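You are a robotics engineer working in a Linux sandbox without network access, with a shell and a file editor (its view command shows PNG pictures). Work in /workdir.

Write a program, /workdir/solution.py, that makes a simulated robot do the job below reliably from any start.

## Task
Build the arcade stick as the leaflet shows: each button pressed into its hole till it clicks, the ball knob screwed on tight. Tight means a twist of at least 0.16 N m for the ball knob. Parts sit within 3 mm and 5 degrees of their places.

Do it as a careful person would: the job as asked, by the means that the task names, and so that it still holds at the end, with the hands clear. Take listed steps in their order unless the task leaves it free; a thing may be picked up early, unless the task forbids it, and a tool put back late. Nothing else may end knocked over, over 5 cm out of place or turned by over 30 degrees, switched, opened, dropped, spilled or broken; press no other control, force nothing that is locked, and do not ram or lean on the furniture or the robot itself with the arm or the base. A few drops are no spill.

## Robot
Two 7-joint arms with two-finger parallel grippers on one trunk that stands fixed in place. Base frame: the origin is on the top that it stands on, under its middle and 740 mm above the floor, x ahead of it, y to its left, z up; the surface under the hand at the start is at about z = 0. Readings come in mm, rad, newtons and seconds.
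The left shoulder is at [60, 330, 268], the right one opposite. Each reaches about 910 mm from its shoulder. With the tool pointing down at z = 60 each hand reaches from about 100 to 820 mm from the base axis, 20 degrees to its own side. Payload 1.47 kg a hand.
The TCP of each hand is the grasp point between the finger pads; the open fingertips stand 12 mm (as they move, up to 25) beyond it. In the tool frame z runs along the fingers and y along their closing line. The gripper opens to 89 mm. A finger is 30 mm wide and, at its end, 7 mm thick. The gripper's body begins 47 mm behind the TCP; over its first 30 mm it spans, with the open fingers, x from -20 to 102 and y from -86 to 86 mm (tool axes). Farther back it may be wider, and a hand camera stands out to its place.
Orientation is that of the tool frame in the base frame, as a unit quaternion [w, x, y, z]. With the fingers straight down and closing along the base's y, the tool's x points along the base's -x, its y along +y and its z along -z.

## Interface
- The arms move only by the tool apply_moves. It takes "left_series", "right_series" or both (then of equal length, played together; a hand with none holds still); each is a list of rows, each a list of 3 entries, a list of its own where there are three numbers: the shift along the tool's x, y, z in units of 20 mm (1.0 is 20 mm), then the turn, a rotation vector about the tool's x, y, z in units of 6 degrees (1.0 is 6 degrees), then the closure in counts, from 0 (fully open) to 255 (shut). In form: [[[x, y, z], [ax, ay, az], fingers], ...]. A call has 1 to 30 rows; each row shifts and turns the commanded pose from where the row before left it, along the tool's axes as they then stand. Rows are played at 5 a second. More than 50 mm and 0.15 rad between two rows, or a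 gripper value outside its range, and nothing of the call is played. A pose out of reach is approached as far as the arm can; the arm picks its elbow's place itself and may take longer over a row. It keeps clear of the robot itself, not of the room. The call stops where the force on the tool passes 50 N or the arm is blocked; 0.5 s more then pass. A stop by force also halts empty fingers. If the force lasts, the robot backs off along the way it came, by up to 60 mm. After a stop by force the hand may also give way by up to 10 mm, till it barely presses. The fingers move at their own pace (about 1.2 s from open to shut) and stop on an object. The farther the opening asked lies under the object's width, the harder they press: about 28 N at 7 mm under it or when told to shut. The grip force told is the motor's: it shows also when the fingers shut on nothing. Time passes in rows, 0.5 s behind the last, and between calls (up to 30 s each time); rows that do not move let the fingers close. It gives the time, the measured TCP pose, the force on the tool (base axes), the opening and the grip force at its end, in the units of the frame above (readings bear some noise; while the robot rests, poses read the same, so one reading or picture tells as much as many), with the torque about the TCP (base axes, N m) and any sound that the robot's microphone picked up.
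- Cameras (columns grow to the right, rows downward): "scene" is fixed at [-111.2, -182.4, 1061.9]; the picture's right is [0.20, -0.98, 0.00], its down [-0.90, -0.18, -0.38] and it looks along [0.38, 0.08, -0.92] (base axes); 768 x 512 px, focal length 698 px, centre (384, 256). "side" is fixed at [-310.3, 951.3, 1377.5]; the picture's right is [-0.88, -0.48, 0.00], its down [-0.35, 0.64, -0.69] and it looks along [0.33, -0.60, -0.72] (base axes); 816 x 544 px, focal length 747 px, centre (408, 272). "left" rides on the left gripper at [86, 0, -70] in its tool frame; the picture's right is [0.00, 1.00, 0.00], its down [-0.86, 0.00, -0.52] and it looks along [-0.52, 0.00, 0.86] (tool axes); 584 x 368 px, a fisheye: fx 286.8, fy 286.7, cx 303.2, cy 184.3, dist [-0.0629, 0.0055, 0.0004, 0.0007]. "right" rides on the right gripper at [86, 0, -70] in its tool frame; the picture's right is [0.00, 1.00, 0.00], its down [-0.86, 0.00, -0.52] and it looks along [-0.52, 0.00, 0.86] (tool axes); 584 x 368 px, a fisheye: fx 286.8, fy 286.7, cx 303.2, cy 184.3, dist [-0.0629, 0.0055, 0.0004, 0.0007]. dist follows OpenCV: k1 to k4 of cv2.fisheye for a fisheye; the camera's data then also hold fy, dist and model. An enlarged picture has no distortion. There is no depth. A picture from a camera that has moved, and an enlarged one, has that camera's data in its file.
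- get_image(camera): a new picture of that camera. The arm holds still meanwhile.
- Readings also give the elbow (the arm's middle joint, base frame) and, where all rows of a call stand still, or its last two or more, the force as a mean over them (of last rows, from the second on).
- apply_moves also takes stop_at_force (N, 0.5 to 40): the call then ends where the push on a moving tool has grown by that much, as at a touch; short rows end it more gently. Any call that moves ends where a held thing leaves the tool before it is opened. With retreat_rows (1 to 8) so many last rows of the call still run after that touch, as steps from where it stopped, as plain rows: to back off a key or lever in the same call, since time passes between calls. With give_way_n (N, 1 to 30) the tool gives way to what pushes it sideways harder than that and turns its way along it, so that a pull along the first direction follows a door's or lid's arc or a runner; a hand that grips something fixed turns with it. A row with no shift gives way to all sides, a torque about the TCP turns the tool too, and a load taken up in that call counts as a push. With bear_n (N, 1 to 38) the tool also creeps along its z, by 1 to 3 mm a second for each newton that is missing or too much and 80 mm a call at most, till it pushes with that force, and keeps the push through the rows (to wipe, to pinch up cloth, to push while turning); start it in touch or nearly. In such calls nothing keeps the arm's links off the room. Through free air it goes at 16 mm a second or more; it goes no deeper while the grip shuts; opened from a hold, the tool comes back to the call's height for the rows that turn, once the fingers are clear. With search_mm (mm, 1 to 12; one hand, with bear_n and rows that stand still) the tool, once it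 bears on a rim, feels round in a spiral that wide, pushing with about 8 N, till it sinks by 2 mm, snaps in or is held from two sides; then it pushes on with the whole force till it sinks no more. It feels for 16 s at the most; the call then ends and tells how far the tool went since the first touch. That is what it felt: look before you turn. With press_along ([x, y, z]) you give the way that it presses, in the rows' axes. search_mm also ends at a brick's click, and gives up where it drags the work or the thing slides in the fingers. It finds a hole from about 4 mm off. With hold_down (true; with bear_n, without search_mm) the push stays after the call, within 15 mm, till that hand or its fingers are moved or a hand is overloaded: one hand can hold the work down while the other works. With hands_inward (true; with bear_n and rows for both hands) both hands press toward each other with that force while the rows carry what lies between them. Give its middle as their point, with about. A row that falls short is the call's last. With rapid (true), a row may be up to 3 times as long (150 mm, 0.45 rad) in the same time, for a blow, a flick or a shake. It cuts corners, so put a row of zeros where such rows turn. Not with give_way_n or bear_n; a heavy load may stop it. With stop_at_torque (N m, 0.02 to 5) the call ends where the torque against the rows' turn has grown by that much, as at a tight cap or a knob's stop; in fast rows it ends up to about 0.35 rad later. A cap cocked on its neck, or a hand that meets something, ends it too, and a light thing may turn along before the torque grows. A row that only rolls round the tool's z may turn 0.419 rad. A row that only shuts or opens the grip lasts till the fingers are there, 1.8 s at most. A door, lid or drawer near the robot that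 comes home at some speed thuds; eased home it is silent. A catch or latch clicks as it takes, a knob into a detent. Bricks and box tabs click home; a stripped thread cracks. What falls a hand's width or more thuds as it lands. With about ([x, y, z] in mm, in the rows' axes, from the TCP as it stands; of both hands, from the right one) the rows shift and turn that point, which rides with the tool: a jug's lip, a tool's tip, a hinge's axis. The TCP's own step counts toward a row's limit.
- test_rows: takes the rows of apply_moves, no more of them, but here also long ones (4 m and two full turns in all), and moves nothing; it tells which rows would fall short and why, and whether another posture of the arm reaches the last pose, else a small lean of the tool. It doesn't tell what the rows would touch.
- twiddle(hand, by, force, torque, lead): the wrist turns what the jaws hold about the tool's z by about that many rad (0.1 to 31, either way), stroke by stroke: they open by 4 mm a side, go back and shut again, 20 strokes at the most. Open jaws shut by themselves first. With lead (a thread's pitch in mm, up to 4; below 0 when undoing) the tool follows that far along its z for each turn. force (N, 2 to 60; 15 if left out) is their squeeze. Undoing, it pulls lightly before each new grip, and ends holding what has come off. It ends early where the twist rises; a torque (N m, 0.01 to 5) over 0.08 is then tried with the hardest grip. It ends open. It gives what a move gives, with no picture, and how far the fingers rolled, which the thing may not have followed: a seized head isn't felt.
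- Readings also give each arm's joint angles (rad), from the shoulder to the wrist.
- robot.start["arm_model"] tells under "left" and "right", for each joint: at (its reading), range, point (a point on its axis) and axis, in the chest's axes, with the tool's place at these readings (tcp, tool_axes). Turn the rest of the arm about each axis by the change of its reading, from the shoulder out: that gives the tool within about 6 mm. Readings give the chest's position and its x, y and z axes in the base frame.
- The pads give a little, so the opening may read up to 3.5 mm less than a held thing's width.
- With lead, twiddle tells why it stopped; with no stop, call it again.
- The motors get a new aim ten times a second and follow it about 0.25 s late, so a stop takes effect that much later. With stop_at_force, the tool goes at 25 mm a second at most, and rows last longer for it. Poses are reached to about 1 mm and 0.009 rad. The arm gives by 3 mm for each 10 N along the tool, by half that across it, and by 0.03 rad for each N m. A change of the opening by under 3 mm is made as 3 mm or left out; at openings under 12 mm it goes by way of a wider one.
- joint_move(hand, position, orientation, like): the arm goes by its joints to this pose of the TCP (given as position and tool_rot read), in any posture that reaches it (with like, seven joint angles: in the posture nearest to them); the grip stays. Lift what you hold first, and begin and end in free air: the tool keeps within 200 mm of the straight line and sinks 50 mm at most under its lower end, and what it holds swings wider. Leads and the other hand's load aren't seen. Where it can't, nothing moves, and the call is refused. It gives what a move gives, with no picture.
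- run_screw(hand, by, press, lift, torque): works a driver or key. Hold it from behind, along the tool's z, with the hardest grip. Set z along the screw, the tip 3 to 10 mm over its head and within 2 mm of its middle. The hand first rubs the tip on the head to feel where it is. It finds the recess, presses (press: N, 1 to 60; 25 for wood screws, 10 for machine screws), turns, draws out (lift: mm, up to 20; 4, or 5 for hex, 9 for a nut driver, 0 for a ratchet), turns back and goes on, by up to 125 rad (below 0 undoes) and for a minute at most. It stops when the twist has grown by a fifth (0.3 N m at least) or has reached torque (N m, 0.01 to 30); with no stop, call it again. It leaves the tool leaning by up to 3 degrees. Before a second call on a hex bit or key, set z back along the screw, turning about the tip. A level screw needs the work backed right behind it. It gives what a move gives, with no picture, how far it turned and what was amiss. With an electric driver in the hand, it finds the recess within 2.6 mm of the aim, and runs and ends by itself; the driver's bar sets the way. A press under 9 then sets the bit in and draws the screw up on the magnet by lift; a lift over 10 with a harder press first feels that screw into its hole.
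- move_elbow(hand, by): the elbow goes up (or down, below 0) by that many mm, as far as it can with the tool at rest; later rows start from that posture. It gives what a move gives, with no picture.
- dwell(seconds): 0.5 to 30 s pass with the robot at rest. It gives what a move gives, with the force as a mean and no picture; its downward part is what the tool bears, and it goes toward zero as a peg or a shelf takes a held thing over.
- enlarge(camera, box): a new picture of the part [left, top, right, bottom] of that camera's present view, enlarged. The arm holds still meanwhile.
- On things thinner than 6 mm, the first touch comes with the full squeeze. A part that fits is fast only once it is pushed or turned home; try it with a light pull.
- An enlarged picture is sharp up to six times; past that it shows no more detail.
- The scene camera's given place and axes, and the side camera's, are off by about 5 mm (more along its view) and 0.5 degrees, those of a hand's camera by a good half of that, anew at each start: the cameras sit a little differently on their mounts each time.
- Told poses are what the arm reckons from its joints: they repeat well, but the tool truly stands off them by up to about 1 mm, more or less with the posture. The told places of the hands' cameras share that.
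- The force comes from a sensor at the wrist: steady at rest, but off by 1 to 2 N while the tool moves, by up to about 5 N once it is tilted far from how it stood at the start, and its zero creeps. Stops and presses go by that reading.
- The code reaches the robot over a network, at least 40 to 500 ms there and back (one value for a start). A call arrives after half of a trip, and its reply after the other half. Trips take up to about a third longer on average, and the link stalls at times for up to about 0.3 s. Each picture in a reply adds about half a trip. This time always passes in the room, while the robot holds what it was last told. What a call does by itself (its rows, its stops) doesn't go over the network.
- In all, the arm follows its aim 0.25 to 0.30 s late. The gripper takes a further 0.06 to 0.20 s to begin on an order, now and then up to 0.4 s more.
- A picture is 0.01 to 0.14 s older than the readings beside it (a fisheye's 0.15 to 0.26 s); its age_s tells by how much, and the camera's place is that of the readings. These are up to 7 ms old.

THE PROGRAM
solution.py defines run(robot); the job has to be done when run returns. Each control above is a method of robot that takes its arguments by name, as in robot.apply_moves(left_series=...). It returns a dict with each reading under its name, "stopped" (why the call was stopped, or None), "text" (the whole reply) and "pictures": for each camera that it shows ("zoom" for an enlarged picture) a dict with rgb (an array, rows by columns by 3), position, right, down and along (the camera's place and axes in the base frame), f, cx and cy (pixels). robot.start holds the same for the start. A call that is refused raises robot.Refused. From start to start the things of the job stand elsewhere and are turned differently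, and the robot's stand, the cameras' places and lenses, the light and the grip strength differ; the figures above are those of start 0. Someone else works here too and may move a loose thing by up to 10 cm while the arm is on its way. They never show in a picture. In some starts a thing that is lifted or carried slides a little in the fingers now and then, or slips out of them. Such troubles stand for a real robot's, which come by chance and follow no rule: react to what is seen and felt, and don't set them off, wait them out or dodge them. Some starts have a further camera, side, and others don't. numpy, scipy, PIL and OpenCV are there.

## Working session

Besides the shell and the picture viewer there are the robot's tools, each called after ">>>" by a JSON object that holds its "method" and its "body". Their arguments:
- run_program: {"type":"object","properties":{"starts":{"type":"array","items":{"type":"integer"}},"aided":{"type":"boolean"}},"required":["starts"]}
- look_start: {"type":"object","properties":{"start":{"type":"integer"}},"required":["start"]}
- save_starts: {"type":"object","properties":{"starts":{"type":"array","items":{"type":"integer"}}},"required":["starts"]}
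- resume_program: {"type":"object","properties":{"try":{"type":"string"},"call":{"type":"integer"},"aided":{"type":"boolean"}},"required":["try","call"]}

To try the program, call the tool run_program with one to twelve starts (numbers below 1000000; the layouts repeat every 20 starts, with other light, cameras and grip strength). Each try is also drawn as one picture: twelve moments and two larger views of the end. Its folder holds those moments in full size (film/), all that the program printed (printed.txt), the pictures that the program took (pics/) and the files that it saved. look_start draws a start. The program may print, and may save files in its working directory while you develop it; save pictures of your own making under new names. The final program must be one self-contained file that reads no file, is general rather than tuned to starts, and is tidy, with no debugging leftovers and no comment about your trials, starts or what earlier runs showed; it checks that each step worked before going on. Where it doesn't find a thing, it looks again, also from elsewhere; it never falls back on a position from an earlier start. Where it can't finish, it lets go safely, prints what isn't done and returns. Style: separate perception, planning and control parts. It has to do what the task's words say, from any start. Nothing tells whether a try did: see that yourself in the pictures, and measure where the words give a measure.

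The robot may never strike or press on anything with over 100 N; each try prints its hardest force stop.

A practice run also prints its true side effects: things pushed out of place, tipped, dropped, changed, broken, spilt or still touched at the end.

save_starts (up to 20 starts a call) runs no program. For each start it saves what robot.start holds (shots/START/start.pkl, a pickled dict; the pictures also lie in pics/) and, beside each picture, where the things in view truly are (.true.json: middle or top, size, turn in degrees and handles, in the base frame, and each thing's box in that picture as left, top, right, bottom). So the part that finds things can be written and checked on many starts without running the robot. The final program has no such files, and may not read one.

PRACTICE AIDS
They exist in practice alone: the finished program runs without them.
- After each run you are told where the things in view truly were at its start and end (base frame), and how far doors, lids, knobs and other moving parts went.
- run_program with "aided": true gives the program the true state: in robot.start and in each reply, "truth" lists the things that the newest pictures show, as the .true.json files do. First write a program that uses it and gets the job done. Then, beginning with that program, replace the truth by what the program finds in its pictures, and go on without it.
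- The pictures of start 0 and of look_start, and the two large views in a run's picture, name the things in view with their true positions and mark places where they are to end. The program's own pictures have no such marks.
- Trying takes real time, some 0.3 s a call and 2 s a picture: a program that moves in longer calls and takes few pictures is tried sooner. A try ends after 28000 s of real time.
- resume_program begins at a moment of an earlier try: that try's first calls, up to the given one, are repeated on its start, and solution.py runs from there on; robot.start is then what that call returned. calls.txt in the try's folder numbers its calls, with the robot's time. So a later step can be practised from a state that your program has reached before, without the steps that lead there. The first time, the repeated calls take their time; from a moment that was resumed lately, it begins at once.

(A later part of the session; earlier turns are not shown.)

```bash
cd /workdir; cat src/24_parts.py src/25_edges.py src/26_washer.py src/28_locate.py
```

```text
# =============================================================================
# Perception: the coloured parts
# =============================================================================

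def colour_mask(image, colour):
    """Where a white-balanced image has one of the kit's colours."""
    hue, saturation, value = cv2.split(cv2.cvtColor(image / 255.0, cv2.COLOR_RGB2HSV))
    least = np.interp(wrap(hue), *COLOURS[colour], left=np.inf, right=np.inf)
    return (saturation > least) & (value > 0.07)


def find_holder(view, case):
    """The grey holder of parts, if the whole of it is in a wide view."""
    low, high = case.middle - [200.0, 450.0], case.middle + [200.0, 450.0]
    _, saturation, _ = cv2.split(cv2.cvtColor(view.balanced() / 255.0, cv2.COLOR_RGB2HSV))
    image, seen = view.plan(HOLDER_Z, low, high, image=saturation)
    beside = ~case.covers(np.moveaxis(np.indices(seen.shape), 0, -1) + low, 14.0)
    grey = cv2.morphologyEx(((image < 0.3) & seen & beside).astype(np.uint8), cv2.MORPH_OPEN, disc(2.0))
    for contour in cv2.findContours(grey, cv2.RETR_EXTERNAL, cv2.CHAIN_APPROX_NONE)[0]:
        corners = cv2.boxPoints(cv2.minAreaRect(contour))[:, ::-1] + low
        long, short = sorted(np.diff(corners[:3], axis=0), key=np.linalg.norm, reverse=True)
        if np.abs(np.linalg.norm([long, short], axis=1) - 2 * HOLDER_HALF).max() < 10.0:
            return Holder(corners.mean(axis=0), bearing(long))
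    return None


def look_alikes(kind, parts):
    """The solids of those parts that have the kind's colour."""
    return [solid for part in parts if part.kind.colour == kind.colour for solid in part.solids()]


def covered(view, solids):
    """The pixels of some solids, with a margin."""
    mask = np.zeros(view.rgb.shape[:2], np.uint8)
    for solid in solids:
        mask |= cv2.dilate(view.hull_mask([solid]), disc(0.8 * view.scale_at(solid.mean(axis=0))))
    return mask


def part_mask(view, kind, ignored):
    """A kind's colour in a view, apart from some ignored solids, with highlights filled in."""
    mask = (colour_mask(view.balanced(), kind.colour) & (covered(view, ignored) == 0)).astype(np.uint8)
    contours, _ = cv2.findContours(mask, cv2.RETR_EXTERNAL, cv2.CHAIN_APPROX_NONE)
    return cv2.drawContours(mask, contours, -1, 1, cv2.FILLED)


def spot_parts(view, kind, case, known=()):
    """Rough middles of what may be parts of a kind in a wide view."""
    if kind is WASHER:
        return spot_washers(view, case)
    low, high = case.middle - [330.0, 650.0], case.middle + [330.0, 650.0]
    level = 26.0
    mask, seen = view.plan(level, low, high, image=part_mask(view, kind, look_alikes(kind, known)) * 255)
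    least, most = (3.2, 10.0) if kind is SLEEVE else (10.5, 25.0) if kind is BALL else (8.0, 25.0)
    places = []
    for cell, _ in round_spots((mask > 127) & seen, least, most):
        place = at_height(cell + low, level)
        raised = view.on_level(view.project(place), PANEL_Z + 12.0)
        places.append(raised if case.covers(raised) else place)
    return places


def neighbours_of(part, spots, case):
    """The other spots that fingers have to mind.  Of dark rings only the clearest counts, if it is beside the case."""
    rings = [spot for spot in spots if spot.kind is WASHER][:1]
    others = [spot for spot in spots if spot.kind is not WASHER] + [ring for ring in rings if not case.covers(ring.middle, 8.0)]
    return [spot for spot in others if np.linalg.norm((spot.middle - part.middle)[:2]) > 15.0]


def colour_ray(view, kind, near, ignored):
    """The ray through the middle of the kind's patch of colour nearest a point, or None."""
    scale = view.scale_at(near)
    contours, _ = cv2.findContours(cv2.morphologyEx(part_mask(view, kind, ignored), cv2.MORPH_OPEN, disc(scale)),
                                   cv2.RETR_EXTERNAL, cv2.CHAIN_APPROX_NONE)
    patches = [cv2.convexHull(contour) for contour in contours
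               if cv2.contourArea(contour) > (kind.radius * scale) ** 2]
    if not patches:
        return None
    pixel = tuple(view.project(near).tolist())
    moments = cv2.moments(max(patches, key=lambda patch: cv2.pointPolygonTest(patch, pixel, True)))
    return view.rays(np.array([moments["m10"], moments["m01"]]) / moments["m00"])


def crossing(views, rays):
    """The point nearest to one ray from each view."""
    across = [np.eye(3) - np.outer(ray, ray) for ray in rays]
    return np.linalg.solve(sum(across), sum(matrix @ view.origin for matrix, view in zip(across, views)))
# =============================================================================
# Perception: matching a part's outlines to edges of any colour
# =============================================================================

def outlines(view, part):
    """Points along the visible outlines of a part's pieces, and the outlines' normals in the picture."""
    camera_z = (view.origin - part.foot) @ part.axis
    gaps = [max(piece[0][0] - camera_z, camera_z - piece[-1][0]) for piece in part.kind.pieces]
    solids, nearer, points, normals = part.solids(), [], [], []
    for solid in (solids[index] for index in np.argsort(gaps)):
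        pixels = view.project(solid).astype(np.float32)
        hull = cv2.convexHull(pixels, returnPoints=False)[:, 0]
        loop = np.append(hull, hull[0])
        run = np.append(0.0, np.cumsum(np.linalg.norm(np.diff(pixels[loop], axis=0), axis=1)))
        stops = np.arange(0.0, run[-1], 1.2 * view.scale_at(part.middle))
        line = np.column_stack([np.interp(stops, run, values) for values in solid[loop].T])
        seen = view.project(line)
        along = unit(np.roll(seen, -1, axis=0) - np.roll(seen, 1, axis=0))
        bare = [all(cv2.pointPolygonTest(polygon, tuple(pixel), False) < 0 for polygon in nearer)
                for pixel in seen.tolist()]
        points.append(line[bare])
        normals.append(along[bare, ::-1] * [1.0, -1.0])
        nearer.append(pixels[hull])
    return np.vstack(points), np.vstack(normals).astype(np.float32)


class Edges:
    """The changes of colour in a view of a place, apart from those on some ignored solids."""

    def __init__(self, view, place, ignored=()):
        self.view = view
        self.scale = view.scale_at(place)
        self.image = np.log(view.balanced(blur=0.5) + 25.0)
        self.free = (covered(view, ignored) == 0).astype(np.float32)
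        self.slopes = {}

    def support(self, part, shifts, blur):
        """For each shift of a part, how well edges follow its outlines: from 0 to 1."""
        if blur not in self.slopes:
            image = cv2.GaussianBlur(self.image, (0, 0), blur * self.scale) * np.float32(blur * self.scale)
            self.slopes[blur] = np.gradient(image, axis=(1, 0))
        points, normals = outlines(self.view, part)
        pixels = self.view.project(points + shifts[:, None]).astype(np.float32)
        right, down, free = (cv2.remap(values, pixels, None, cv2.INTER_LINEAR)
                             for values in (*self.slopes[blur], self.free))
        across = np.linalg.norm(right * normals[:, :1] + down * normals[:, 1:], axis=-1)
        along = np.linalg.norm(right * normals[:, 1:] - down * normals[:, :1], axis=-1)
        strength = np.maximum(across - 1.5 * along, 0.0)
        return (free * strength / (strength + 0.04)).sum(axis=1) / np.maximum(free.sum(axis=1), 0.3 * len(points))


@dataclass
class Match:
    part: Part
    support: float


NO_MATCH = Match(None, 0.0)


def best_of(matches):
    return max(matches, key=lambda match: match.support)


def scan(edges, part, directions, reaches, step):
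    """Tries a part at all shifts along some directions."""
    steps = [np.arange(-round(reach / step), round(reach / step) + 1) * step for reach in reaches]
    shifts = np.array(list(itertools.product(*steps))) @ directions
    support = np.mean([seen.support(part, shifts, max(0.55 * step, 0.2)) for seen in edges], axis=0)
    return Match(Part(part.kind, part.middle + shifts[support.argmax()], part.axis), float(support.max()))


def match_part(edges, part, reaches, directions=np.eye(3)):
    """Shifts a part to where edges follow it best, first in coarse steps and then in fine ones."""
    part = scan(edges, part, directions, reaches, 0.7).part
    return scan(edges, part, directions, (1.0, 1.0, 1.0), 0.25)
# =============================================================================
# Perception: the washer
# =============================================================================

def washer_channel(view):
    """An image in which the washer is lower than the holder, the panel and the table:
    it is darker than all three and less blue than the holder."""
    image = np.log(view.balanced() + 4.0)
    return image.mean(axis=2) + np.clip(2.0 * (image[..., 2] - image[..., 0]), -0.3, 0.5)


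def ring_response(image, step):
    """For each cell of a map, how well a dark ring of the washer's size fits round it."""
    reach = int(25.0 / step)
    x, y = np.mgrid[-reach:reach + 1, -reach:reach + 1] * step
    radius, sector = np.hypot(x, y), ((np.degrees(np.arctan2(y, x)) + 360.0) // 45.0) % 8

    def mean_over(region):
        return cv2.filter2D(image, -1, (region / region.sum()).astype(np.float32))

    bore = mean_over(radius < 4.5)
    rings = [mean_over((radius > 10.0) & (radius < 16.5) & (sector == k)) for k in range(8)]
    rims = [mean_over((radius > 19.5) & (radius < 23.0) & (sector == k)) for k in range(8)]
    outer = np.sort(np.array(rims) - rings, axis=0)[1:4].mean(axis=0)
    return np.minimum(bore - np.max(rings, axis=0), outer)


def ring_places(view, z, low, high, step=1.0):
    """Places in a level plane where the washer may lie, each with its score."""
    image, seen = view.plan(z, low, high, step, washer_channel(view))
    whole = cv2.erode(seen.astype(np.uint8), disc(20.0 / step)) > 0
    response = ring_response(image, step) * whole
    cells = np.argwhere((response > 0.08) & (response == cv2.dilate(response, disc(15.0 / step))))
    return [(float(response[tuple(cell)]), at_height(low + cell * step, z)) for cell in cells]


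def behind_fingers(view, place):
    right, down, along = (place - view.origin) @ view.axes
    return down > 0.12 * along and abs(right) > 0.28 * along


def spot_washers(view, case):
    low, high = case.middle - [330.0, 650.0], case.middle + [330.0, 650.0]
    found = [place for place in ring_places(view, 24.0, low, high) if not case.covers(place[1])]
    found += [place for place in ring_places(view, PANEL_Z + 2.0, low, high) if case.covers(place[1])]
    return [place for _, place in sorted(found, key=lambda place: -place[0]) if not behind_fingers(view, place)][:5]


def shows_washer(view, part):
    """Whether a colourless ring is seen where a washer is thought to be,
    darker than its bore and than most of what is round it."""
    rim = part.solids()[0] - part.middle
    bore, face, outside = (view.sample(washer_channel(view), part.middle + share * rim) for share in (0.2, 0.75, 1.2))
    coloured = np.any([colour_mask(view.balanced(), colour) for colour in BUTTONS], axis=0).astype(float)
    note("washer", np.mean(outside - face > 0.1), np.mean(bore - face > 0.1))
    return (angle_between(part.axis, view.origin - part.middle) < 65.0
            and np.mean(outside - face > 0.1) > 0.6 and np.mean(bore - face > 0.1) > 0.4
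            and np.mean(view.sample(coloured, part.middle + 0.6 * rim) > 0.5) < 0.4)
# =============================================================================
# Perception: where a part is
# =============================================================================

SUPPORTED = 0.42            # the least support of edges for a part to count as seen


def settle_axis(edges, part):
    """Turns and shifts a fallen part to where edges follow it best."""
    for degrees, step, reach in ((8.0, 1.5, 9.0), (6.0, 1.0, 2.0), (4.0, 0.7, 1.4), (2.5, 0.7, 0.7), (1.5, 0.35, 0.7)):
        part = scan(edges, part, np.eye(3), [reach] * 3, step).part
        turns = np.array(list(itertools.product((-1.0, 0.0, 1.0), repeat=2))) @ swing(UP, part.axis).T[:2]
        part = best_of(scan(edges, Part(part.kind, part.middle, axis), np.eye(3), [step] * 3, step)
                       for axis in turn(np.radians(degrees) * turns) @ part.axis).part
    return match_part(edges, part, (0.0, 0.0, 0.0))


def match_fallen(edges, kind, middle):
    """A part with its axis any way round.  Each view on its own ranks the ways."""
    def rank(axis):
        return sum(scan([seen], Part(kind, middle, axis), seen.view.axes.T[:2], (9.0, 9.0), 1.5).support
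                   for seen in edges)

    axes = [yaw(heading) @ turn([0.0, np.radians(tilt), 0.0]) @ UP
            for tilt in np.arange(12.0, 170.0 if is_button(kind) else 100.0 if kind is SLEEVE else 50.0, 12.0)
            for heading in np.arange(0.0, 360.0, 12.0 / np.sin(np.radians(tilt)))]
    distinct = []
    for axis in sorted(axes, key=rank, reverse=True)[:60]:
        if all(angle_between(axis, other) > 20.0 for other in distinct):
            distinct.append(axis)
    return best_of(settle_axis(edges, Part(kind, middle, axis)) for axis in distinct[:8])


def find_bore(view, middle):
    """The darkest spot of the bore's size on the side of the ball that a view shows: how dark it is, and its direction."""
    degrees = np.moveaxis(np.mgrid[-78:79, -78:79], 0, -1)
    directions = turn(np.radians(at_height(degrees, 0.0)).reshape(-1, 3)) @ UP @ swing(UP, view.origin - middle).T
    light = view.sample(np.log(view.balanced()[..., 0] + 4.0), middle + BALL.radius * directions)
    dark = cv2.morphologyEx(np.nan_to_num(light, nan=6.0).reshape(degrees.shape[:2]), cv2.MORPH_BLACKHAT, disc(18.0))
    dark = cv2.filter2D(dark, -1, disc(12.0) / disc(12.0).sum()) * (np.linalg.norm(degrees, axis=-1) < 60.0)
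    return float(dark.max()), directions[dark.argmax()]


def match_ball(edges, middle, resting):
    """The ball at any height.  Its axis is up unless the bore is seen."""
    free = match_part(edges, Part(BALL, middle, -UP), (4.0, 4.0, 6.0))
    match = free if free.support > resting.support + 0.05 else resting
    bores = [find_bore(seen.view, match.part.middle) for seen in edges]
    note("bores", bores)
    toward_bore = [direction for darkness, direction in bores if darkness > 0.25]
    return Match(Part(BALL, match.part.middle, -unit(np.mean(toward_bore, axis=0)) if toward_bore else UP), match.support)


def match_resting(edges, kind, near, case):
    """A part that stands on one of its ends."""
    def match_at(level, axis):
        start = Part(kind, at_height(near, level + kind.height / 2), axis)
        match = match_part(edges, start, (reach, reach, 0.0))
        part = Part(kind, at_height(match.part.middle, start.middle[2]), axis)
        return Match(part, match.support) if case.covers(part.middle) == (part.middle[2] > 42.0) else NO_MATCH

    reach = 24.0 if kind is WASHER else 13.0
    return best_of([match_at(level, UP) for level in kind.levels]
                   + [match_at(level, -UP) for level in SURFACES if is_button(kind)])


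def middle_by_colour(views, kind, near, known):
    rays = [colour_ray(view, kind, near, look_alikes(kind, known)) for view in views]
    if any(ray is None for ray in rays) or np.linalg.norm(crossing(views, rays) - near) > 60.0:
        return None
    return crossing(views, rays)


def locate_part(views, kind, near, case, known):
    """A part's place and axis from close views from different sides, or None."""
    middle = near if kind is WASHER else middle_by_colour(views, kind, near, known)
    if middle is None:
        return None
    panel = np.clip(case.to_local(middle) + list(itertools.product((-70.0, 70.0), repeat=2)), -CASE_HALF, CASE_HALF)
    edges = [Edges(view, middle, [case.to_base(panel)] if middle[2] < 38.0 and not case.covers(middle) else [])
             for view in views]
    match = match_resting(edges, kind, middle, case)
    if kind is BALL:
        match = match_ball(edges, middle, match)
    elif match.support < (0.62 if kind is SLEEVE else 0.5):
        fallen = match_fallen(edges, kind, middle)
        match = fallen if fallen.support > match.support + 0.03 else match
        if kind is WASHER and not any(shows_washer(view, match.part) for view in views):
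            match = NO_MATCH
    note("match", kind.name, match.support, match.part)
    return match.part if match.support > SUPPORTED else None


def locate_on_place(views, step, case, known):
    """A step's part where it stands in its hole or on the shaft, at any depth, or None."""
    home = standing(step.kind, case.to_base(step.place), step.home_z)
    edges = [Edges(view, home.middle, [solid for part in known if step.kind is WASHER for solid in part.solids()])
             for view in views]
    match = best_of(match_part(edges, standing(step.kind, home.middle, z), (1.4, 1.4, 2.8))
                    for z in np.arange(step.home_z + 1.0, step.rim_z, 5.0))
    note("on place", step.kind.name, match.support, match.part.foot - home.foot)
    return match.part if match.support > SUPPORTED else None


def locate_held(view, expected, tool, gap):
    """A part between the fingers, which may have slid along their pads, or None."""
    edges = [Edges(view, expected.middle, finger_solids(tool, gap))]
    unmoved = match_part(edges, expected, (0.0, 0.0, 0.0), tool.axes.T)
    slid = match_part(edges, expected, (12.0, 0.7, 10.0), tool.axes.T)
    note("in hand", unmoved.support, slid.support, tool.axes.T @ (slid.part.middle - expected.middle))
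    if max(slid.support, unmoved.support) < SUPPORTED:
        return None
    return slid.part if slid.support > unmoved.support + 0.08 else expected
```

```bash
cd /workdir; cat src/30_plan.py src/40_arm.py
```

```text
# =============================================================================
# Planning
# =============================================================================

INWARD = {"left": 90.0, "right": -90.0}     # the heading with the camera toward the other arm
OUTWARD = {"left": 1.0, "right": -1.0}      # the sign of y on each arm's side
SHOULDER = np.array([60.0, 330.0])          # the left one; the right one is opposite
TRAVEL_Z = 145.0                            # of the TCP
CARRY_Z = 99.0                              # of a carried part's lowest point
CLEAR_AHEAD = 140.0                         # how far beyond the case's middle the table is kept for the kit
ELBOW_ROOM = 100.0                          # how far an elbow may stand out sideways from its shoulder
MARGINS = ((6.0, 0.0), (1.5, 8.0), (0.3, 20.0))     # between a finger and other things, each with its cost
LEANING = 6.0                               # degrees from which a part has to be stood up


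class ArmModel:
    """An arm's joints, for choosing postures with the elbow up and in.
    Left to itself the elbow may swing out sideways, into the room."""

    def __init__(self, start, side):
        model = start["arm_model"][side]
        chest = Pose(np.asarray(start["chest position"], float), np.transpose(start["chest axes"]))
        self.at = np.array(model["at"])
        self.limits = np.array(model["range"]) + [0.04, -0.04]
        self.points = chest.to_base(model["point"])
        self.axes = unit(np.array(model["axis"]) @ chest.axes.T)
        self.tool = Pose(chest.to_base(model["tcp"]), chest.axes @ np.transpose(model["tool_axes"]))

    def _carried(self, pose, joints):
        """Where a pose that rides on the arm goes with the first joints at these angles."""
        count = len(joints)
        turns = turn(self.axes[:count] * (joints - self.at[:count])[:, None])
        for point, rotation in zip(self.points[:count][::-1], turns[::-1]):
            pose = Pose(point + rotation @ (pose.position - point), rotation @ pose.axes)
        return pose

    def pose(self, joints):
        return self._carried(self.tool, joints)

    def elbow_out(self, joints):
        """How far the elbow stands out sideways from the shoulder."""
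        elbow = self._carried(Pose(self.points[3], np.eye(3)), joints[:3]).position
        return abs(elbow[1]) - abs(self.points[0][1])

    def _solve(self, pose, guess):
        """The joint angles for a pose with the upper arm rolled as in a guess, or None."""
        def errors(free):
            reached = self.pose(np.insert(free, 2, guess[2]))
            return np.append((reached.position - pose.position) / 300.0, turn_vector(reached.axes @ pose.axes.T))

        fit = least_squares(errors, np.delete(guess, 2), method="lm")
        joints = np.insert(fit.x, 2, guess[2])
        joints[6] = np.radians(wrap(np.degrees(joints[6])))
        inside = np.all((joints > self.limits[:, 0]) & (joints < self.limits[:, 1]))
        return joints if inside and fit.cost < 1e-6 else None

    def posture(self, pose):
        """The joint angles for a pose with the upper arm rolled no more than it takes to keep the elbow in."""
        ahead = np.radians(bearing(pose.position - self.points[0])) * np.sign(self.axes[0] @ UP)
        joints = np.array([ahead, -0.2, 0.0, 2.3, 0.0, 1.0, 0.0])
        to_turn = wrap(heading_of(pose.axes) - heading_of(self.pose(joints).axes))
        joints[6] = np.radians(to_turn) * np.sign(self.axes[6] @ -self.tool.axes[:, 2])
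        joints = self._solve(pose, joints)
        while joints is not None and self.elbow_out(joints) > ELBOW_ROOM:
            rolled = [self._solve(pose, joints + roll * np.eye(7)[2]) for roll in (-0.15, 0.15)]
            joints = next((other for other in rolled
                           if other is not None and self.elbow_out(other) < self.elbow_out(joints)), None)
        return joints

    def raised_to_reach(self, pose):
        """The pose, raised if it is so near the shoulder that the arm can't fold for it."""
        raised = (pose.moved(rise * UP) for rise in np.arange(0.0, 200.0, 10.0))
        return next((pose for pose in raised if self.posture(pose) is not None), None)

    def way(self, start, goal, sag, splits=2):
        """Poses that lead from some joint angles to a goal with the TCP sinking by no more than a sag."""
        poses = [self.pose(joints) for joints in np.linspace(start, self.posture(goal), 9)]
        heights = np.array([pose.position[2] for pose in poses])
        if splits and heights[[0, -1]].min() - heights.min() > sag:
            middle = self.raised_to_reach(poses[4].at_z(heights[[0, -1]].mean()))
            if middle:
                return self.way(start, middle, sag, splits - 1) + self.way(self.posture(middle), goal, sag, splits - 1)
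        return [goal]


# ---- poses to look from

def looking_at(target, distance, heading):
    """The tool pose that has the hand camera straight above a point."""
    axes = tool_axes(heading, CAMERA_PITCH)
    return Pose(target + distance * UP - axes @ CAMERA_PLACE, axes)


def parking_pose(side):
    return Pose(np.array([310.0, 410.0 * OUTWARD[side], 260.0]), tool_axes(INWARD[side]))


def case_lookouts(side):
    return [looking_at(np.array([x, y * OUTWARD[side], 0.0]), 420.0, INWARD[side])
            for x, y in ((290.0, 30.0), (290.0, 200.0), (400.0, 100.0))]


def calibration_poses(side, case):
    """Views of the holes that differ in roll, place, height and pitch."""
    middle = case.to_base(HOLES.mean(axis=0))
    inward = INWARD[side]
    rolls = [Pose(middle + 135.0 * UP, tool_axes(inward * share)) for share in (0.0, 1.0, 2.0)]
    aside = yaw(inward) @ [20.0, 70.0, 0.0]
    shifts = [Pose(middle + 100.0 * UP + aside * [sign, 1.0, 0.0], tool_axes(inward)) for sign in (1, -1)]
    return rolls + shifts + [looking_at(middle, 230.0, inward)]


def part_lookouts(side, case, case_first):
    """Wide views of the holder, the case and the table round them."""
    places = [(0.0, 290.0, 320.0), (0.0, 60.0, 400.0), (0.0, 400.0, 340.0), (-60.0, 180.0, 400.0),
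              (0.0, 170.0, 260.0)]
    return [looking_at(case.to_base([x, y * OUTWARD[side]], 0.0), distance, INWARD[side])
            for x, y, distance in (places[1::-1] + places[2:] if case_first else places)]


def close_looks(side, place, case):
    """Two poses that show a place from different sides; the second is right over it.
    Close beside the case the camera is turned away from it."""
    x, y = case.to_local(place)
    beside = 0.0 < y * OUTWARD[side] - CASE_HALF[1] < 30.0
    over = Pose(at_height(place, max(TRAVEL_Z, place[2] + 85.0)), tool_axes(-INWARD[side] if beside else INWARD[side]))
    return [over.moved([-85.0 if x > 25.0 else 85.0, 0.0, 0.0]), over]


def within_reach(side, place, case):
    """Whether a place is in the part of the table where an arm fetches parts."""
    x, y = case.to_local(place)
    from_shoulder = np.linalg.norm(place[:2] - SHOULDER * [1.0, OUTWARD[side]])
    return -230.0 < x < CLEAR_AHEAD + 20.0 and -CASE_HALF[1] < y * OUTWARD[side] < 520.0 and from_shoulder > 120.0


# ---- grasps

def finger_points(pose, gap):
    """Points round the ends of both fingers and a little way up them."""
    return pose.to_base([(x, side * (gap / 2 + y), fingertip_reach(gap) - back) for side in (-1, 1)
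                         for x in np.linspace(-FINGER_HALF_WIDTH, FINGER_HALF_WIDTH, 7)
                         for y, back in ((0.0, 0.0), (FINGER_THICKNESS, 0.0), (12.0, 12.0), (16.0, 28.0))])


def hand_points(pose, gap):
    """Points on the camera, the knuckles, the gripper's body and the wrist."""
    camera = [(x, y, -HAND_BEHIND) for x in (50.0, 75.0, CAMERA_REACH) for y in (-22.0, 0.0, 22.0)]
    knuckles = [(x, side * (gap / 2 + y), -HAND_BEHIND) for x in (-20.0, 20.0) for side in (-1, 1)
                for y in (0.0, 21.0, 42.0)]
    back = [(x, y, z) for x, z in ((-25.0, -80.0), (-40.0, -110.0), (-48.0, -170.0), (-48.0, -250.0))
            for y in (-30.0, 0.0, 30.0)]
    return pose.to_base(camera + knuckles + back)


@dataclass
class Surroundings:
    """What stands round a part that is to be picked up or put down."""
    case: Case
    holders: list
    posts: list             # each a middle, a radius and the height of its top

    def height(self, points, margin):
        """How high things stand within a margin of some points."""
        fixtures = [(self.case.to_base(SHAFT), 6.5, SHAFT_TOP_Z)]
        fixtures += [(self.case.to_base(key), 8.0, PANEL_Z + 10.0) for key in KEYS]
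        heights = [block.top * block.covers(points, margin) for block in (self.case, *self.holders)]
        heights += [top * (np.linalg.norm(points[:, :2] - middle[:2], axis=1) < radius + margin)
                    for middle, radius, top in fixtures + self.posts]
        return np.max(heights + [TRAVEL_Z * (self.case.to_local(points)[:, 0] > CLEAR_AHEAD + 10.0)], axis=0)

    def headroom(self, pose, gaps, margin):
        """How far the hand could sink from a pose with its fingers at some openings."""
        fingers = np.vstack([finger_points(pose, gap) for gap in gaps])
        hand = hand_points(pose, max(gaps))
        return min((fingers[:, 2] - self.height(fingers, margin)).min(),
                   (hand[:, 2] - np.maximum(self.height(hand, 12.0), 36.0)).min() - 6.0)


def posts_of(parts, doubt=0.0):
    """Upright cylinders round the pieces of some parts, taller by a doubt about their heights."""
    return [(part.middle, max(radius for _, radius in piece), part.foot[2] + piece[-1][0] + doubt)
            for part in parts for piece in part.kind.pieces]


@dataclass
class Grasp:
    part: Part
    pose: Pose
    width: float
    cost: float = 0.0

    @property
    def opening(self):
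        return max(self.width + 13.0, 28.0)

    def overlap(self, pose):
        """How far the fingertips go past the part's grip point from a pose."""
        return fingertip_reach(self.width) - pose.to_local(self.part.grip_point)[2]

    def is_like(self, other):
        return (np.linalg.norm(self.pose.position - other.pose.position) < 5.0
                and np.linalg.norm(turn_vector(self.pose.axes @ other.pose.axes.T)) < 0.2)


def approaches(side, part, case):
    """The part, its width, the hand's heading and pitch, and a cost, for each way to come at it.
    A fallen part is best taken with the camera toward its top, to be stood up by pitching the hand."""
    kind = part.kind
    if not LEANING < part.tilt < 180.0 - LEANING:
        best = 0.0 if part.tilt < 90.0 else -12.0
        return [(part, 2 * kind.radius, INWARD[side] + change, pitch, abs(change) / 30.0 + abs(pitch - best))
                for change in range(-165, 181, 15) for pitch in (0.0, -4.0, -8.0, -12.0, -16.0, -22.0)]
    ends = [part] + ([Part(kind, part.middle, -part.axis)] if kind is SLEEVE else [])
    with_case = wrap(4.0 * (case.heading - bearing(part.axis))) / 4.0
    tries = list(itertools.product((0.0, -10.0, 10.0, -20.0, 20.0, with_case), (-20.0, -10.0, 0.0, 10.0, 20.0)))
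    across = [(end, 2 * kind.radius, bearing(end.axis) + change + skew, pitch, cost + abs(skew) + abs(pitch - best) / 5.0)
              for end in ends for change, best, cost in ((180.0, -10.0, 0.0), (0.0, 0.0, 6.0)) for skew, pitch in tries]
    lengthwise = [(part, kind.height, bearing(part.axis) + change + skew, pitch, 25.0 + abs(skew) + abs(pitch) / 2.0)
                  for change in (-90.0, 90.0) for skew, pitch in tries]
    return across + (lengthwise if abs(part.tilt - 90.0) < 15.0 else [])


def grasps_by_pads(side, part, around):
    """For each approach, grasps that go as deep as what is under the hand allows."""
    kind = part.kind
    for end, width, heading, pitch, cost in approaches(side, part, around.case):
        axes = tool_axes(heading, pitch)
        middle = end.middle if width == kind.height else end.grip_point
        for aside, (margin, risk) in itertools.product(np.linspace(-10.0, 10.0, 9), MARGINS):
            grasp = Grasp(end, Pose(middle - axes @ [aside, 0.0, fingertip_reach(width) - kind.overlap], axes), width)
            room = around.headroom(grasp.pose, (width, grasp.opening), margin)
            grasp.pose = grasp.pose.moved(UP * max(0.0, 1.5 - room))
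            overlap = grasp.overlap(grasp.pose)
            grasp.cost = cost + risk + 2.0 * abs(aside) + 0.5 * (kind.overlap - overlap) + 5.0 * max(0.0, 3.0 - overlap)
            if overlap > -1.0:
                yield grasp


def grasps_by_corners(side, part, around):
    """Grasps of a flat part with the fingers' corners, since their rounded ends would ride over it."""
    width = 2 * part.kind.radius
    for change, pitch, (margin, risk) in itertools.product(range(-165, 181, 15), (58.0, 45.0), MARGINS):
        axes = tool_axes(INWARD[side] + change, pitch)
        pose = Pose(part.foot + 4.0 * UP - axes @ [-FINGER_HALF_WIDTH, 0.0, fingertip_reach(width) - 2.0], axes)
        grasp = Grasp(part, pose, width, abs(change) / 30.0 + risk - pitch)
        if around.headroom(pose, (width, grasp.opening), margin) > 1.5:
            yield grasp


def lies_flat(part):
    return part.kind is WASHER and part.tilt <= LEANING and np.abs(part.foot[2] - SURFACES).min() < 2.0


def grasp_options(side, part, around, failed):
    """The best grasp for each way to hold the hand, the best of all first."""
    options = {}
    for grasp in sorted((grasps_by_corners if lies_flat(part) else grasps_by_pads)(side, part, around),
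                        key=lambda grasp: grasp.cost + 20.0 * sum(grasp.is_like(other) for other in failed)):
        options.setdefault(grasp.pose.axes.tobytes(), grasp)
    return list(options.values())


# ---- placing

def gripped(part, tool):
    """A part in the tool's frame, once the fingers have centred it and turned it square to their pads."""
    held = part.seen_from(tool)
    square = [0.0, 1.0, 0.0] if abs(held.axis[1]) > 0.7 else [1.0, 0.0, 1.0]
    return Part(part.kind, held.middle * [1.0, 0.0, 1.0], held.axis if part.kind is BALL else unit(held.axis * square))


def pitch_to_stand(held):
    """The hand's pitch at which a held part is upright."""
    return bearing([-held.axis[2], held.axis[0]])


def is_home(part, step):
    return part.foot[2] < step.home_z + 2.5


def carrying_pose(held, foot, heading):
    """The tool pose that stands a held part, given in the tool frame, upright with its foot at a point."""
    axes = tool_axes(heading)
    axes = swing(axes @ held.axis, UP) @ axes
    return Pose(foot - axes @ held.foot, axes)


def lowest_point(held, tool, gap):
    """The height of the lowest point of a held part and the fingers."""
    return min(held.carried_by(tool.moved(200.0 * UP)).lowest - 200.0, finger_points(tool, gap)[:, 2].min())


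def putting_down_poses(side, held, gap, around):
    """Poses in which a held part can be let go on the spare spot, the most useful first:
    standing, or else lying the way in which the hand can take it again to stand it up."""
    options = []
    for heading, pitch in itertools.product((90.0, -90.0, 0.0, 180.0), np.arange(-30.0, 76.0, 2.5)):
        axes = tool_axes(heading, pitch)
        pose = Pose(around.case.to_base(SPARE_SPOT) - axes @ held.middle, axes)
        pose = pose.moved((PANEL_Z - lowest_point(held, pose, gap)) * UP)
        part = held.carried_by(pose)
        costs = [(part.tilt, 0.0, 18.0), (abs(part.tilt - 85.0), 150.0 + 50.0 * OUTWARD[side] * part.axis[1], 22.0)]
        cost = min([extra + off for off, extra, leeway in costs if off < leeway] + [300.0 + abs(part.tilt - 85.0)])
        if around.headroom(pose, (gap + 10.0,), 1.5) > -0.5:
            options.append((cost + abs(wrap(heading - INWARD[side])) / 90.0, pose))
    return [pose for _, pose in sorted(options, key=lambda option: option[0])]
# =============================================================================
# Control
# =============================================================================

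SETTLING = 0.5              # seconds till the arm rests and the camera shows it


class Arm:
    """One arm with its gripper and camera.  It keeps track of the commanded pose,
    since every row is a step from it."""

    GAPS = (0.0, 7.9, 18.7, 36.7, 54.0, 72.0, FULL_GAP)
    COUNTS = (252, 230, 200, 150, 100, 50, 0)
    SHUT = 255
    GIVE = np.array([0.15, 0.15, 0.3])      # mm per newton, tool axes

    def __init__(self, robot, side):
        self.robot = robot
        self.side = side
        self.model = ArmModel(robot.start, side)
        self.reply = robot.start
        self.lens = {key: value for key, value in robot.start["pictures"][side].items() if key != "rgb"}
        self.picture_size = np.array(robot.start["pictures"][side]["rgb"].shape[1::-1])
        self.mount = np.zeros(6)
        self.white = np.ones(3)
        self.aim = self.pose
        self.clicks = 0
        self.set_gap(self.gap)

    # ---- readings

    def reading(self, name):
        return np.asarray(self.reply[f"{self.side}_{name}"], float)

    @property
    def pose(self):
        return Pose(self.reading("position"),
                    Rotation.from_quat(np.roll(self.reading("tool_rot"), -1)).as_matrix())

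    @property
    def gap(self):
        return float(self.reading("finger_gap"))

    @property
    def force(self):
        return self.reading("mean force" if f"{self.side}_mean force" in self.reply else "force")

    @property
    def holding(self):
        return self.counts == self.SHUT and self.gap > 5.0

    # ---- calls

    def _take(self, reply):
        """Takes in a reply.  Returns whether the call ran to its end."""
        self.reply = reply
        self.clicks += "snap" in (reply.get("heard") or "")
        return not reply["stopped"] and "out of reach" not in reply["text"]

    def _row(self, shift=np.zeros(3)):
        return [(shift / 20.0).tolist(), [0.0, 0.0, 0.0], int(self.counts)]

    def _rows(self, by, step):
        count = max(1, int(np.ceil(np.linalg.norm(by) / step)))
        return [self._row(self.aim.axes.T @ by / count)] * count

    def _play(self, rows, **options):
        return self._take(self.robot.apply_moves(**{f"{self.side}_series": rows}, **options))

    def _adopt_pose(self, share=1.0):
        """Brings the commanded pose into line with the readings, wholly or in part."""
        pose = self.pose
        told = pose.position - pose.axes @ (self.GIVE * (pose.axes.T @ self.force))
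        self.aim = Pose(self.aim.position + share * (told - self.aim.position),
                        turn(share * turn_vector(pose.axes @ self.aim.axes.T)) @ self.aim.axes)

    # ---- motion

    def shift(self, by, step=30.0, **options):
        """Moves in a straight line.  Returns whether it got to the end."""
        rows = self._rows(by, step) + [self._row()] * 2
        for first in range(0, len(rows), 30):
            if not self._play(rows[first:first + 30], **options):
                self._adopt_pose()
                return False
        self.aim = self.aim.moved(by)
        if np.linalg.norm(self.force) < 2.5:
            self._adopt_pose(0.4)
        return True

    def go_to(self, position, step=30.0):
        if not self.shift(position - self.aim.position, step):
            raise Trouble("the arm was stopped on its way")

    def rise_to(self, z):
        """Goes straight up, slowly at first, and on after a stop for a part that slipped out."""
        for height, step in ((min(z, self.aim.position[2] + 24.0), 12.0), (z, 30.0), (z, 30.0)):
            if height > self.aim.position[2] + 2.0:
                self.shift(at_height(self.aim.position, height) - self.aim.position, step)
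        if z > self.aim.position[2] + 2.0:
            raise Trouble("the arm was stopped on its way up")

    def travel(self, goal, height=TRAVEL_Z):
        """Goes over the work to a pose, or to above it where that is lower than the way
        or too near the shoulder."""
        goal = self.model.raised_to_reach(goal.at_z(max(height, goal.position[2])))
        if goal is None:
            raise NoWay("a place is out of reach")
        self.rise_to(height)
        spare = min(self.aim.position[2], goal.position[2], height + 30.0) - height
        for pose in self.model.way(self.reading("joint angles"), goal, spare + 5.0):
            self._swing(pose)
        self._take(self.robot.dwell(seconds=SETTLING))

    def _swing(self, goal):
        try:
            reply = self.robot.joint_move(hand=self.side, position=goal.position.tolist(),
                                          orientation=np.roll(Rotation.from_matrix(goal.axes).as_quat(), 1).tolist(),
                                          like=self.model.posture(goal).tolist())
        except self.robot.Refused as refusal:
            raise NoWay("the arm has no way to a place") from refusal
        if not self._take(reply):
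            self._adopt_pose()
            raise Trouble("the arm was stopped on its way")
        self.aim = goal

    def hover(self, goal, height=TRAVEL_Z):
        """Travels to above a pose.  Returns whether it got there and can go straight down to it."""
        if self.model.posture(goal) is None:
            return False
        try:
            self.travel(goal, height)
        except NoWay:
            return False
        rows = self._rows(goal.position - self.aim.position, 40.0)
        return "fall short" not in self.robot.test_rows(**{f"{self.side}_series": rows})["text"]

    def line_up(self, point, goal):
        """Corrects the arm's play till a point of the tool frame stands over a goal."""
        for _ in range(4):
            error = goal - self.pose.to_base(point)
            if np.linalg.norm(error[:2]) < 0.25 or not self.shift(error):
                break

    def lower(self, by, touch, step=3.0):
        """Goes down till it meets something.  Returns whether the way was free."""
        return by <= 0.0 or self.shift(-by * UP, step, stop_at_force=touch)

    def feel(self, push, width):
        """Bears down and feels round for a way in."""
        self._play([self._row()] * 3, bear_n=push, search_mm=width, press_along=(-UP @ self.aim.axes).tolist())
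        self._adopt_pose()

    def twist(self, by):
        """Screws on what the fingers hold and lets go.  Returns whether it is tight."""
        self._take(self.robot.twiddle(hand=self.side, by=by, force=20.0, torque=TIGHT, lead=THREAD_PITCH))
        self._adopt_pose()
        self.set_gap(self.gap)
        return "torque asked" in (self.reply["stopped"] or "")

    def set_gap(self, gap):
        """Sets the opening that goes with the next rows."""
        self.counts = int(round(np.interp(gap, self.GAPS, self.COUNTS))) if gap > 0 else self.SHUT

    def fingers(self, gap):
        before = self.counts
        self.set_gap(gap)
        if self.counts != before and not self._play([self._row()]):
            self._adopt_pose()

    # ---- camera

    def look(self):
        return View(self.robot.get_image(camera=self.side)["pictures"][self.side], self.mount, self.white)

    def zoom(self, middle, radius):
        """An enlarged picture of a ball of space."""
        axes = self.pose.axes @ turn([0.0, -np.radians(CAMERA_PITCH), 0.0])
        camera = View({**self.lens, "position": self.pose.to_base(CAMERA_PLACE),
                       "right": axes[:, 1], "down": -axes[:, 0], "along": axes[:, 2]}, self.mount)
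        half = camera.focal[0] * np.arcsin(min(0.8, radius / np.linalg.norm(middle - camera.origin)))
        half = float(np.clip(half, 24.0, self.picture_size[1] / 2 - 1))
        centre = np.clip(camera.project(middle), half, self.picture_size - half)
        box = [int(value) for value in (*(centre - half), *(centre + half))]
        return View(self.robot.enlarge(camera=self.side, box=box)["pictures"]["zoom"], self.mount, self.white)
```

```bash
cd /workdir; cat tmp/sab.py | head -70; cat tmp/dev.py; ls runs | tail -8; grep -h "PICK\|put down\|touched\|bores\|TROUBLE\|SAB" runs/031_start1/log.txt | cut -c1-260 | head -40
```

```text
import os as _os
_START=int(_os.getcwd().split('start')[-1].split('_')[0].split('/')[0]) if 'start' in _os.getcwd() else int(_hl.md5(str(_os.getpid()).encode()).hexdigest()[:6],16)
_rng=None; _hit=set()
_SAB=dict(kinds=('button','sleeve','washer'),stages='ABBBCD',salt=0,only=None)
def _where(kind,near):
    key=kind.name.split()[0] if 'button' in kind.name else kind.name
    T=[t for t in _S['truth'].get('T',[]) if key in t[0] and 'holder' not in t[0]]
    return [(t[1],t[2]) for t in T]
def _drop(job,by=np.zeros(3)):
    arm=job.arm; g=arm.gap; n=max(1,int(np.ceil(np.linalg.norm(by)/25))); rows=arm._rows(by,25.0)
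    arm.set_gap(g+6); rows=rows[:-2]+[arm._row(arm.aim.axes.T@by/n)]*min(2,n)+[arm._row()]*3
    arm._play(rows); arm._adopt_pose(); arm.fingers(0.0); arm._take(arm.robot.dwell(seconds=2.0))
_aim=Job.aim_at
def _aim_at(job,step):
    global _rng
    i=STEPS.index(step)
    if i in _hit or not any(k in step.kind.name for k in _SAB['kinds']): return _aim(job,step)
    _hit.add(i); arm=job.arm
    if _rng is None: _rng=np.random.default_rng(int(abs(job.arms['left'].lens['position'][0])*100)+_SAB['salt'])
    stage=_rng.choice(list(_SAB['stages'])); f=_rng.uniform(.1,.9); pitch=_rng.choice([0,0,10,-10,20])
    if stage in 'AB':
        arm.rise_to(CARRY_Z+45)
        if pitch: arm.travel(Pose(arm.aim.position,tool_axes(heading_of(arm.aim.axes),pitch)))
        by=(job.case.to_base(step.place)-arm.aim.position)*[1,1,0]*(f if stage=='B' else 0)
        _drop(job,by)
    else:
        _aim(job,step)
        if stage=='D': arm.shift(-UP*f*(job.held_foot_z()-step.rim_z))
        arm.shift(np.append(_rng.normal(0,2,2),0)); _drop(job)
    arm.robot.get_image(camera='scene')
    note('SABOTAGE',step.kind.name,stage,f,pitch,'tcp',job.case.to_local(arm.pose.position),'now',[(job.case.to_local(np.array(c)),c[2],t) for c,t in _where(step.kind,None)])
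    job.check_grip()
Job.aim_at=_aim_at
_do=Job.do_step
def _do_step(job,step):
    try: _do(job,step)
    except Trouble as t:
        note('GAVE UP',step.kind.name,str(t)); print('gave up',step.kind.name,t); job.let_go(); job.done.append(step)
        if not is_button(step.kind): raise
Job.do_step=_do_step
def _build(job):
    job.survey()
    for step in STEPS:
        if _SAB['only'] is None or any(k in step.kind.name for k in _SAB['only']): job.do_step(step)
Job.build=_build
import pickle as _pk, hashlib as _hl, copyreg as _cr, re as _re
_LOG=open('log.txt','w'); _S={'n':0,'t':0,'truth':{},'rec':[],'elbow':0,'press':''}
def _fmt(x):
    if isinstance(x,np.ndarray): return str(np.round(x,2).tolist()).replace(' ','')
    if isinstance(x,(float,np.floating)): return str(round(float(x),2))
    if isinstance(x,Case): return f'Case({_fmt(x.middle)},{x.heading:.2f})'
    if isinstance(x,Part): return f'{x.kind.name}@{_fmt(x.foot)}ax{_fmt(x.axis)}'
    if isinstance(x,Kind): return x.name
    if isinstance(x,(tuple,list)): return '('+','.join(_fmt(y) for y in x)+')'
    return str(x)
def note(*a): print(f"#{_S['n']} {_S['t']:.0f}s",*[_fmt(x) for x in a],file=_LOG,flush=True)
log=note
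def _plain(x):
    if isinstance(x,View): return ('View',{k:v for k,v in x.__dict__.items() if k in('white','origin','axes','focal','centre','fisheye')},_hl.md5(np.ascontiguousarray(x.rgb)).hexdigest())
    if isinstance(x,Kind): return ('Kind',x.name)
    if isinstance(x,Step): return ('Step',STEPS.index(x))
    if isinstance(x,Part): return ('Part',x.kind.name,x.middle,x.axis)
    if isinstance(x,Pose): return ('Pose',x.position,x.axes)
    if isinstance(x,Case): return ('Case',x.middle,x.heading)
    if isinstance(x,(list,tuple,range)): return [_plain(y) for y in x]
    return x
def _record(name):
    f=globals()[name]
    def g(*a):
        _S['rec'].append(dict(f=name,n=_S['n'],args=_plain(a),truth=dict(_S['truth']))); return f(*a)
    globals()[name]=g
for _n in('locate_part','locate_held','refine_case','spot_parts','find_case','locate_on_place'):
    if _n in globals(): _record(_n)
def _truth(r,side):
    T=[t for t in r.get('truth') or [] if any(k in t['name'] for k in('button','knob','washer','shaft','case','holder'))]
    _S['truth']={'T':[(t['name'],t['centre'],t['tilt'],t['yaw']) for t in T]}
    return _S['truth']['T']
class _Spy:
    def __init__(s,r): s._r=r; s.start=r.start; s.Refused=r.Refused
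    def __getattr__(s,k):
        f=getattr(s._r,k)
        def call(**kw):
            try: r=f(**kw)
            except s.Refused as e: note('  REFUSED',k,str(e)[:200]); raise
            _S['n']+=1; _S['t']=r.get('time',_S['t'])
            if r.get('stopped') and not ('stop_at_force' in kw and 'as was asked' in r['stopped']) and 'torque asked' not in r['stopped']: note('  STOP',k,r['stopped'][:160])
            if r.get('heard') and r.get('heard')!='snap': note('  HEARD',r['heard'])
            if 'out of reach' in r['text'] and k not in('test_rows','move_elbow'): note('  SHORT',[l[:120] for l in r['text'].split('\n') if 'reach' in l])
            for l in r['text'].split('\n'):
                if ('leant' in l or 'hardest press' in l) and l!=_S['press']: _S['press']=l; note('  LEAN',l)
            if 'right_elbow' in r and _S['n']>6 and r['right_elbow'][1]<min(_S['elbow'],-440): _S['elbow']=r['right_elbow'][1]; note('  ELBOW',r['right_elbow'],r['right_position'])
            if 'truth' in r: _truth(r,None)
            return r
        return call
_run=run
def run(robot):
    try: _run(_Spy(robot))
    except Exception:
        import traceback; note(traceback.format_exc()); print('CRASH')
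    _pk.dump(_S['rec'],open('rec.pkl','wb'))
030_start2
030_start4
030_start6
030_start8
031_start1
031_start2
031_start4
031_start6
#52 63s bores ((0.03,[-0.97,0.26,0.02]),(0.03,[0.14,0.99,0.08]))
#53 63s PICK ball knob@[331.86,-186.43,20.0]ax[0.0,0.0,1.0] 0 true (((332.0,-187.0,37.0),0))
#67 87s SABOTAGE ball knob B 0.4 10 tcp [29.18,-114.43] now (([27.57,-141.13],70.0,34))
#67 87s TROUBLE the ball knob slipped out
#87 110s bores ((0.06,[-0.91,0.4,-0.1]),(0.07,[0.82,0.47,0.32]))
#88 110s PICK ball knob@[297.09,-92.85,69.0]ax[0.64,0.77,0.0] 90 true (((309.0,-81.0,70.0),34))
#101 130s put down [343.35,160.07,72.71] -90.0 75.0 5.14
#103 133s   touched at [-0.15,0.33,11.09]
#116 151s bores ((0.18,[0.33,0.89,0.32]),(0.44,[0.38,0.87,0.31]))
#117 151s PICK ball knob@[345.08,192.16,74.33]ax[-0.38,-0.87,-0.31] 108 true (((339.0,176.0,69.0),98))
#135 184s put down [343.35,159.48,72.71] -90.0 75.0 13.48
#137 187s   touched at [-0.25,0.22,11.19]
#150 204s bores ((0.07,[0.26,-0.23,0.94]),(0.12,[0.84,0.36,0.42]))
#151 204s PICK ball knob@[350.67,159.1,69.0]ax[-0.64,0.77,0.0] 90 true (((340.0,172.0,69.0),0))
#168 229s put down [343.35,160.15,72.73] -90.0 75.0 5.04
#170 232s   touched at [-0.35,0.65,10.67]
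#183 249s bores ((0.18,[-0.12,0.99,0.06]),(0.23,[-0.13,0.99,0.08]))
#184 249s PICK ball knob@[333.75,162.31,69.0]ax[0.64,0.77,0.0] 90 true (((345.0,174.0,69.0),82))
#197 270s put down [343.35,159.75,72.73] -90.0 75.0 14.95
#199 273s   touched at [-0.05,-0.25,11.27]
#212 291s bores ((0.61,[-0.49,0.27,0.83]),(0.79,[-0.45,0.26,0.85]))
#213 291s PICK ball knob@[337.93,175.58,83.29]ax[0.47,-0.27,-0.84] 147 true (((347.0,170.0,69.0),147))
#228 312s put down [336.82,172.14,80.33] -0.0 30.0 117.16
#230 316s   touched at [-0.12,0.46,0.27]
#243 334s bores ((0.48,[-0.88,0.06,0.47]),(0.26,[-0.84,0.08,0.53]))
#244 334s PICK ball knob@[327.34,175.15,77.54]ax[0.86,-0.07,-0.5] 120 true (((343.0,173.0,69.0),114))
#259 359s put down [343.35,165.82,80.38] 90.0 30.0 90.17
#261 363s   touched at [0.25,-0.12,0.42]
#274 383s bores ((0.06,[-0.81,0.57,-0.15]),(0.13,[0.84,0.34,0.42]))
#275 383s PICK ball knob@[343.15,155.51,69.03]ax[-0.0,1.0,-0.0] 90 true (((344.0,173.0,69.0),82))
#288 404s put down [343.35,159.89,72.73] -90.0 75.0 5.04
#290 407s   touched at [0.05,0.11,11.27]
#303 425s bores ((0.06,[0.2,-0.16,0.97]),(0.13,[0.85,0.37,0.37]))
#304 425s PICK ball knob@[345.01,157.43,69.0]ax[0.0,1.0,0.0] 90 true (((345.0,174.0,69.0),0))
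#317 445s put down [343.35,160.12,73.07] -90.0 75.0 4.94
#319 448s   touched at [-0.25,0.58,10.93]
#322 452s TROUBLE the ball knob did not stand up
#341 475s bores ((0.13,[-0.1,0.99,0.02]),(0.21,[-0.15,0.99,-0.0]))
#342 475s PICK ball knob@[332.29,161.8,69.0]ax[0.64,0.77,0.0] 90 true (((343.0,174.0,69.0),82))
#355 496s put down [343.35,160.48,72.73] -90.0 75.0 5.25
```

```bash
cd /workdir; for f in runs/02[5-9]_*/log.txt runs/03[01]_*/log.txt; do grep -h -A1 "put down" $f | grep -v "^--" | paste - - | awk -v f=$f '{print f, $5,$6,$7,$8,$NF}'; done | sort -k4 -n | awk '{print $1,$2,$3,$4,$6}' | sed 's/runs.//; s/.log.txt//' | awk '$4>55' | awk 'NR%2==0' | head -40
```

```text
025_start15 [344.04,236.7,85.62] 90.0 62.5 moved
031_start2 [343.19,111.23,74.33] -90.0 70.0 [-0.39,0.17,1.27]
031_start4 [342.72,161.96,74.33] -90.0 70.0 [-0.12,0.04,1.87]
025_start0 [344.55,48.02,75.5] 90.0 72.5 [-0.45,-0.32,0.4]
025_start0 [344.55,6.86,82.24] -90.0 72.5 moved
025_start15 [343.84,197.42,75.03] -90.0 72.5 [-0.14,0.48,4.47]
025_start0 [343.85,37.78,81.94] 90.0 75.0 [-0.35,0.12,1.06]
025_start0 [344.39,37.88,81.79] 90.0 75.0 [0.01,-0.18,0.91]
025_start0 [344.55,41.26,77.53] 90.0 75.0 moved
025_start0 [344.55,42.1,77.45] 90.0 75.0 moved
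025_start0 [344.55,42.66,77.61] 90.0 75.0 moved
025_start0 [344.55,6.13,81.91] -90.0 75.0 moved
025_start0 [344.55,6.15,81.79] -90.0 75.0 moved
025_start0 [344.55,6.41,81.8] -90.0 75.0 moved
025_start0 [344.55,6.5,81.91] -90.0 75.0 moved
025_start0 [344.55,6.51,82.83] -90.0 75.0 moved
031_start1 [343.35,159.32,73.08] -90.0 75.0 [0.25,0.48,10.42]
031_start1 [343.35,159.65,72.71] -90.0 75.0 [-0.15,0.65,11.29]
031_start1 [343.35,159.89,72.73] -90.0 75.0 [0.05,0.11,11.27]
031_start1 [343.35,160.12,73.07] -90.0 75.0 [-0.25,0.58,10.93]
031_start1 [343.35,160.36,72.71] -90.0 75.0 [-0.15,0.54,10.79]
031_start1 [343.35,160.65,72.71] -90.0 75.0 [0.05,0.15,11.39]
031_start2 [343.19,109.19,73.11] -90.0 75.0 [-0.09,-0.09,10.89]
031_start2 [343.19,109.75,72.72] -90.0 75.0 [-0.29,0.35,11.28]
031_start2 [343.19,109.97,72.72] -90.0 75.0 [0.51,-0.27,10.78]
031_start2 [343.19,110.14,72.72] -90.0 75.0 [0.21,-0.14,11.48]
031_start2 [343.19,110.21,72.72] -90.0 75.0 [-0.49,0.09,10.88]
031_start2 [343.19,110.57,72.72] -90.0 75.0 [0.21,0.23,10.98]
031_start2 [343.19,110.7,72.95] -90.0 75.0 [-0.39,0.4,11.45]
031_start4 [342.72,160.24,72.72] -90.0 75.0 [-0.12,0.26,11.58]
031_start4 [342.72,160.3,73.08] -90.0 75.0 [-0.12,0.2,11.02]
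031_start4 [342.72,160.64,72.72] -90.0 75.0 [-0.32,0.66,11.18]
031_start4 [342.72,160.79,72.73] -90.0 75.0 [-0.32,0.51,11.67]
031_start4 [342.72,161.14,72.73] -90.0 75.0 [0.18,0.06,11.77]
031_start6 [342.78,108.42,72.72] -90.0 75.0 [0.22,-0.72,11.08]
031_start6 [342.78,108.92,72.72] -90.0 75.0 [-0.28,0.48,10.88]
031_start6 [342.78,109.05,72.75] -90.0 75.0 [0.02,0.35,10.45]
031_start6 [342.78,109.43,72.73] -90.0 75.0 [-0.28,0.37,10.97]
031_start6 [342.78,109.55,72.72] -90.0 75.0 [-0.18,0.25,10.98]
031_start6 [342.78,109.86,72.72] -90.0 75.0 [0.62,-0.16,10.38]
```

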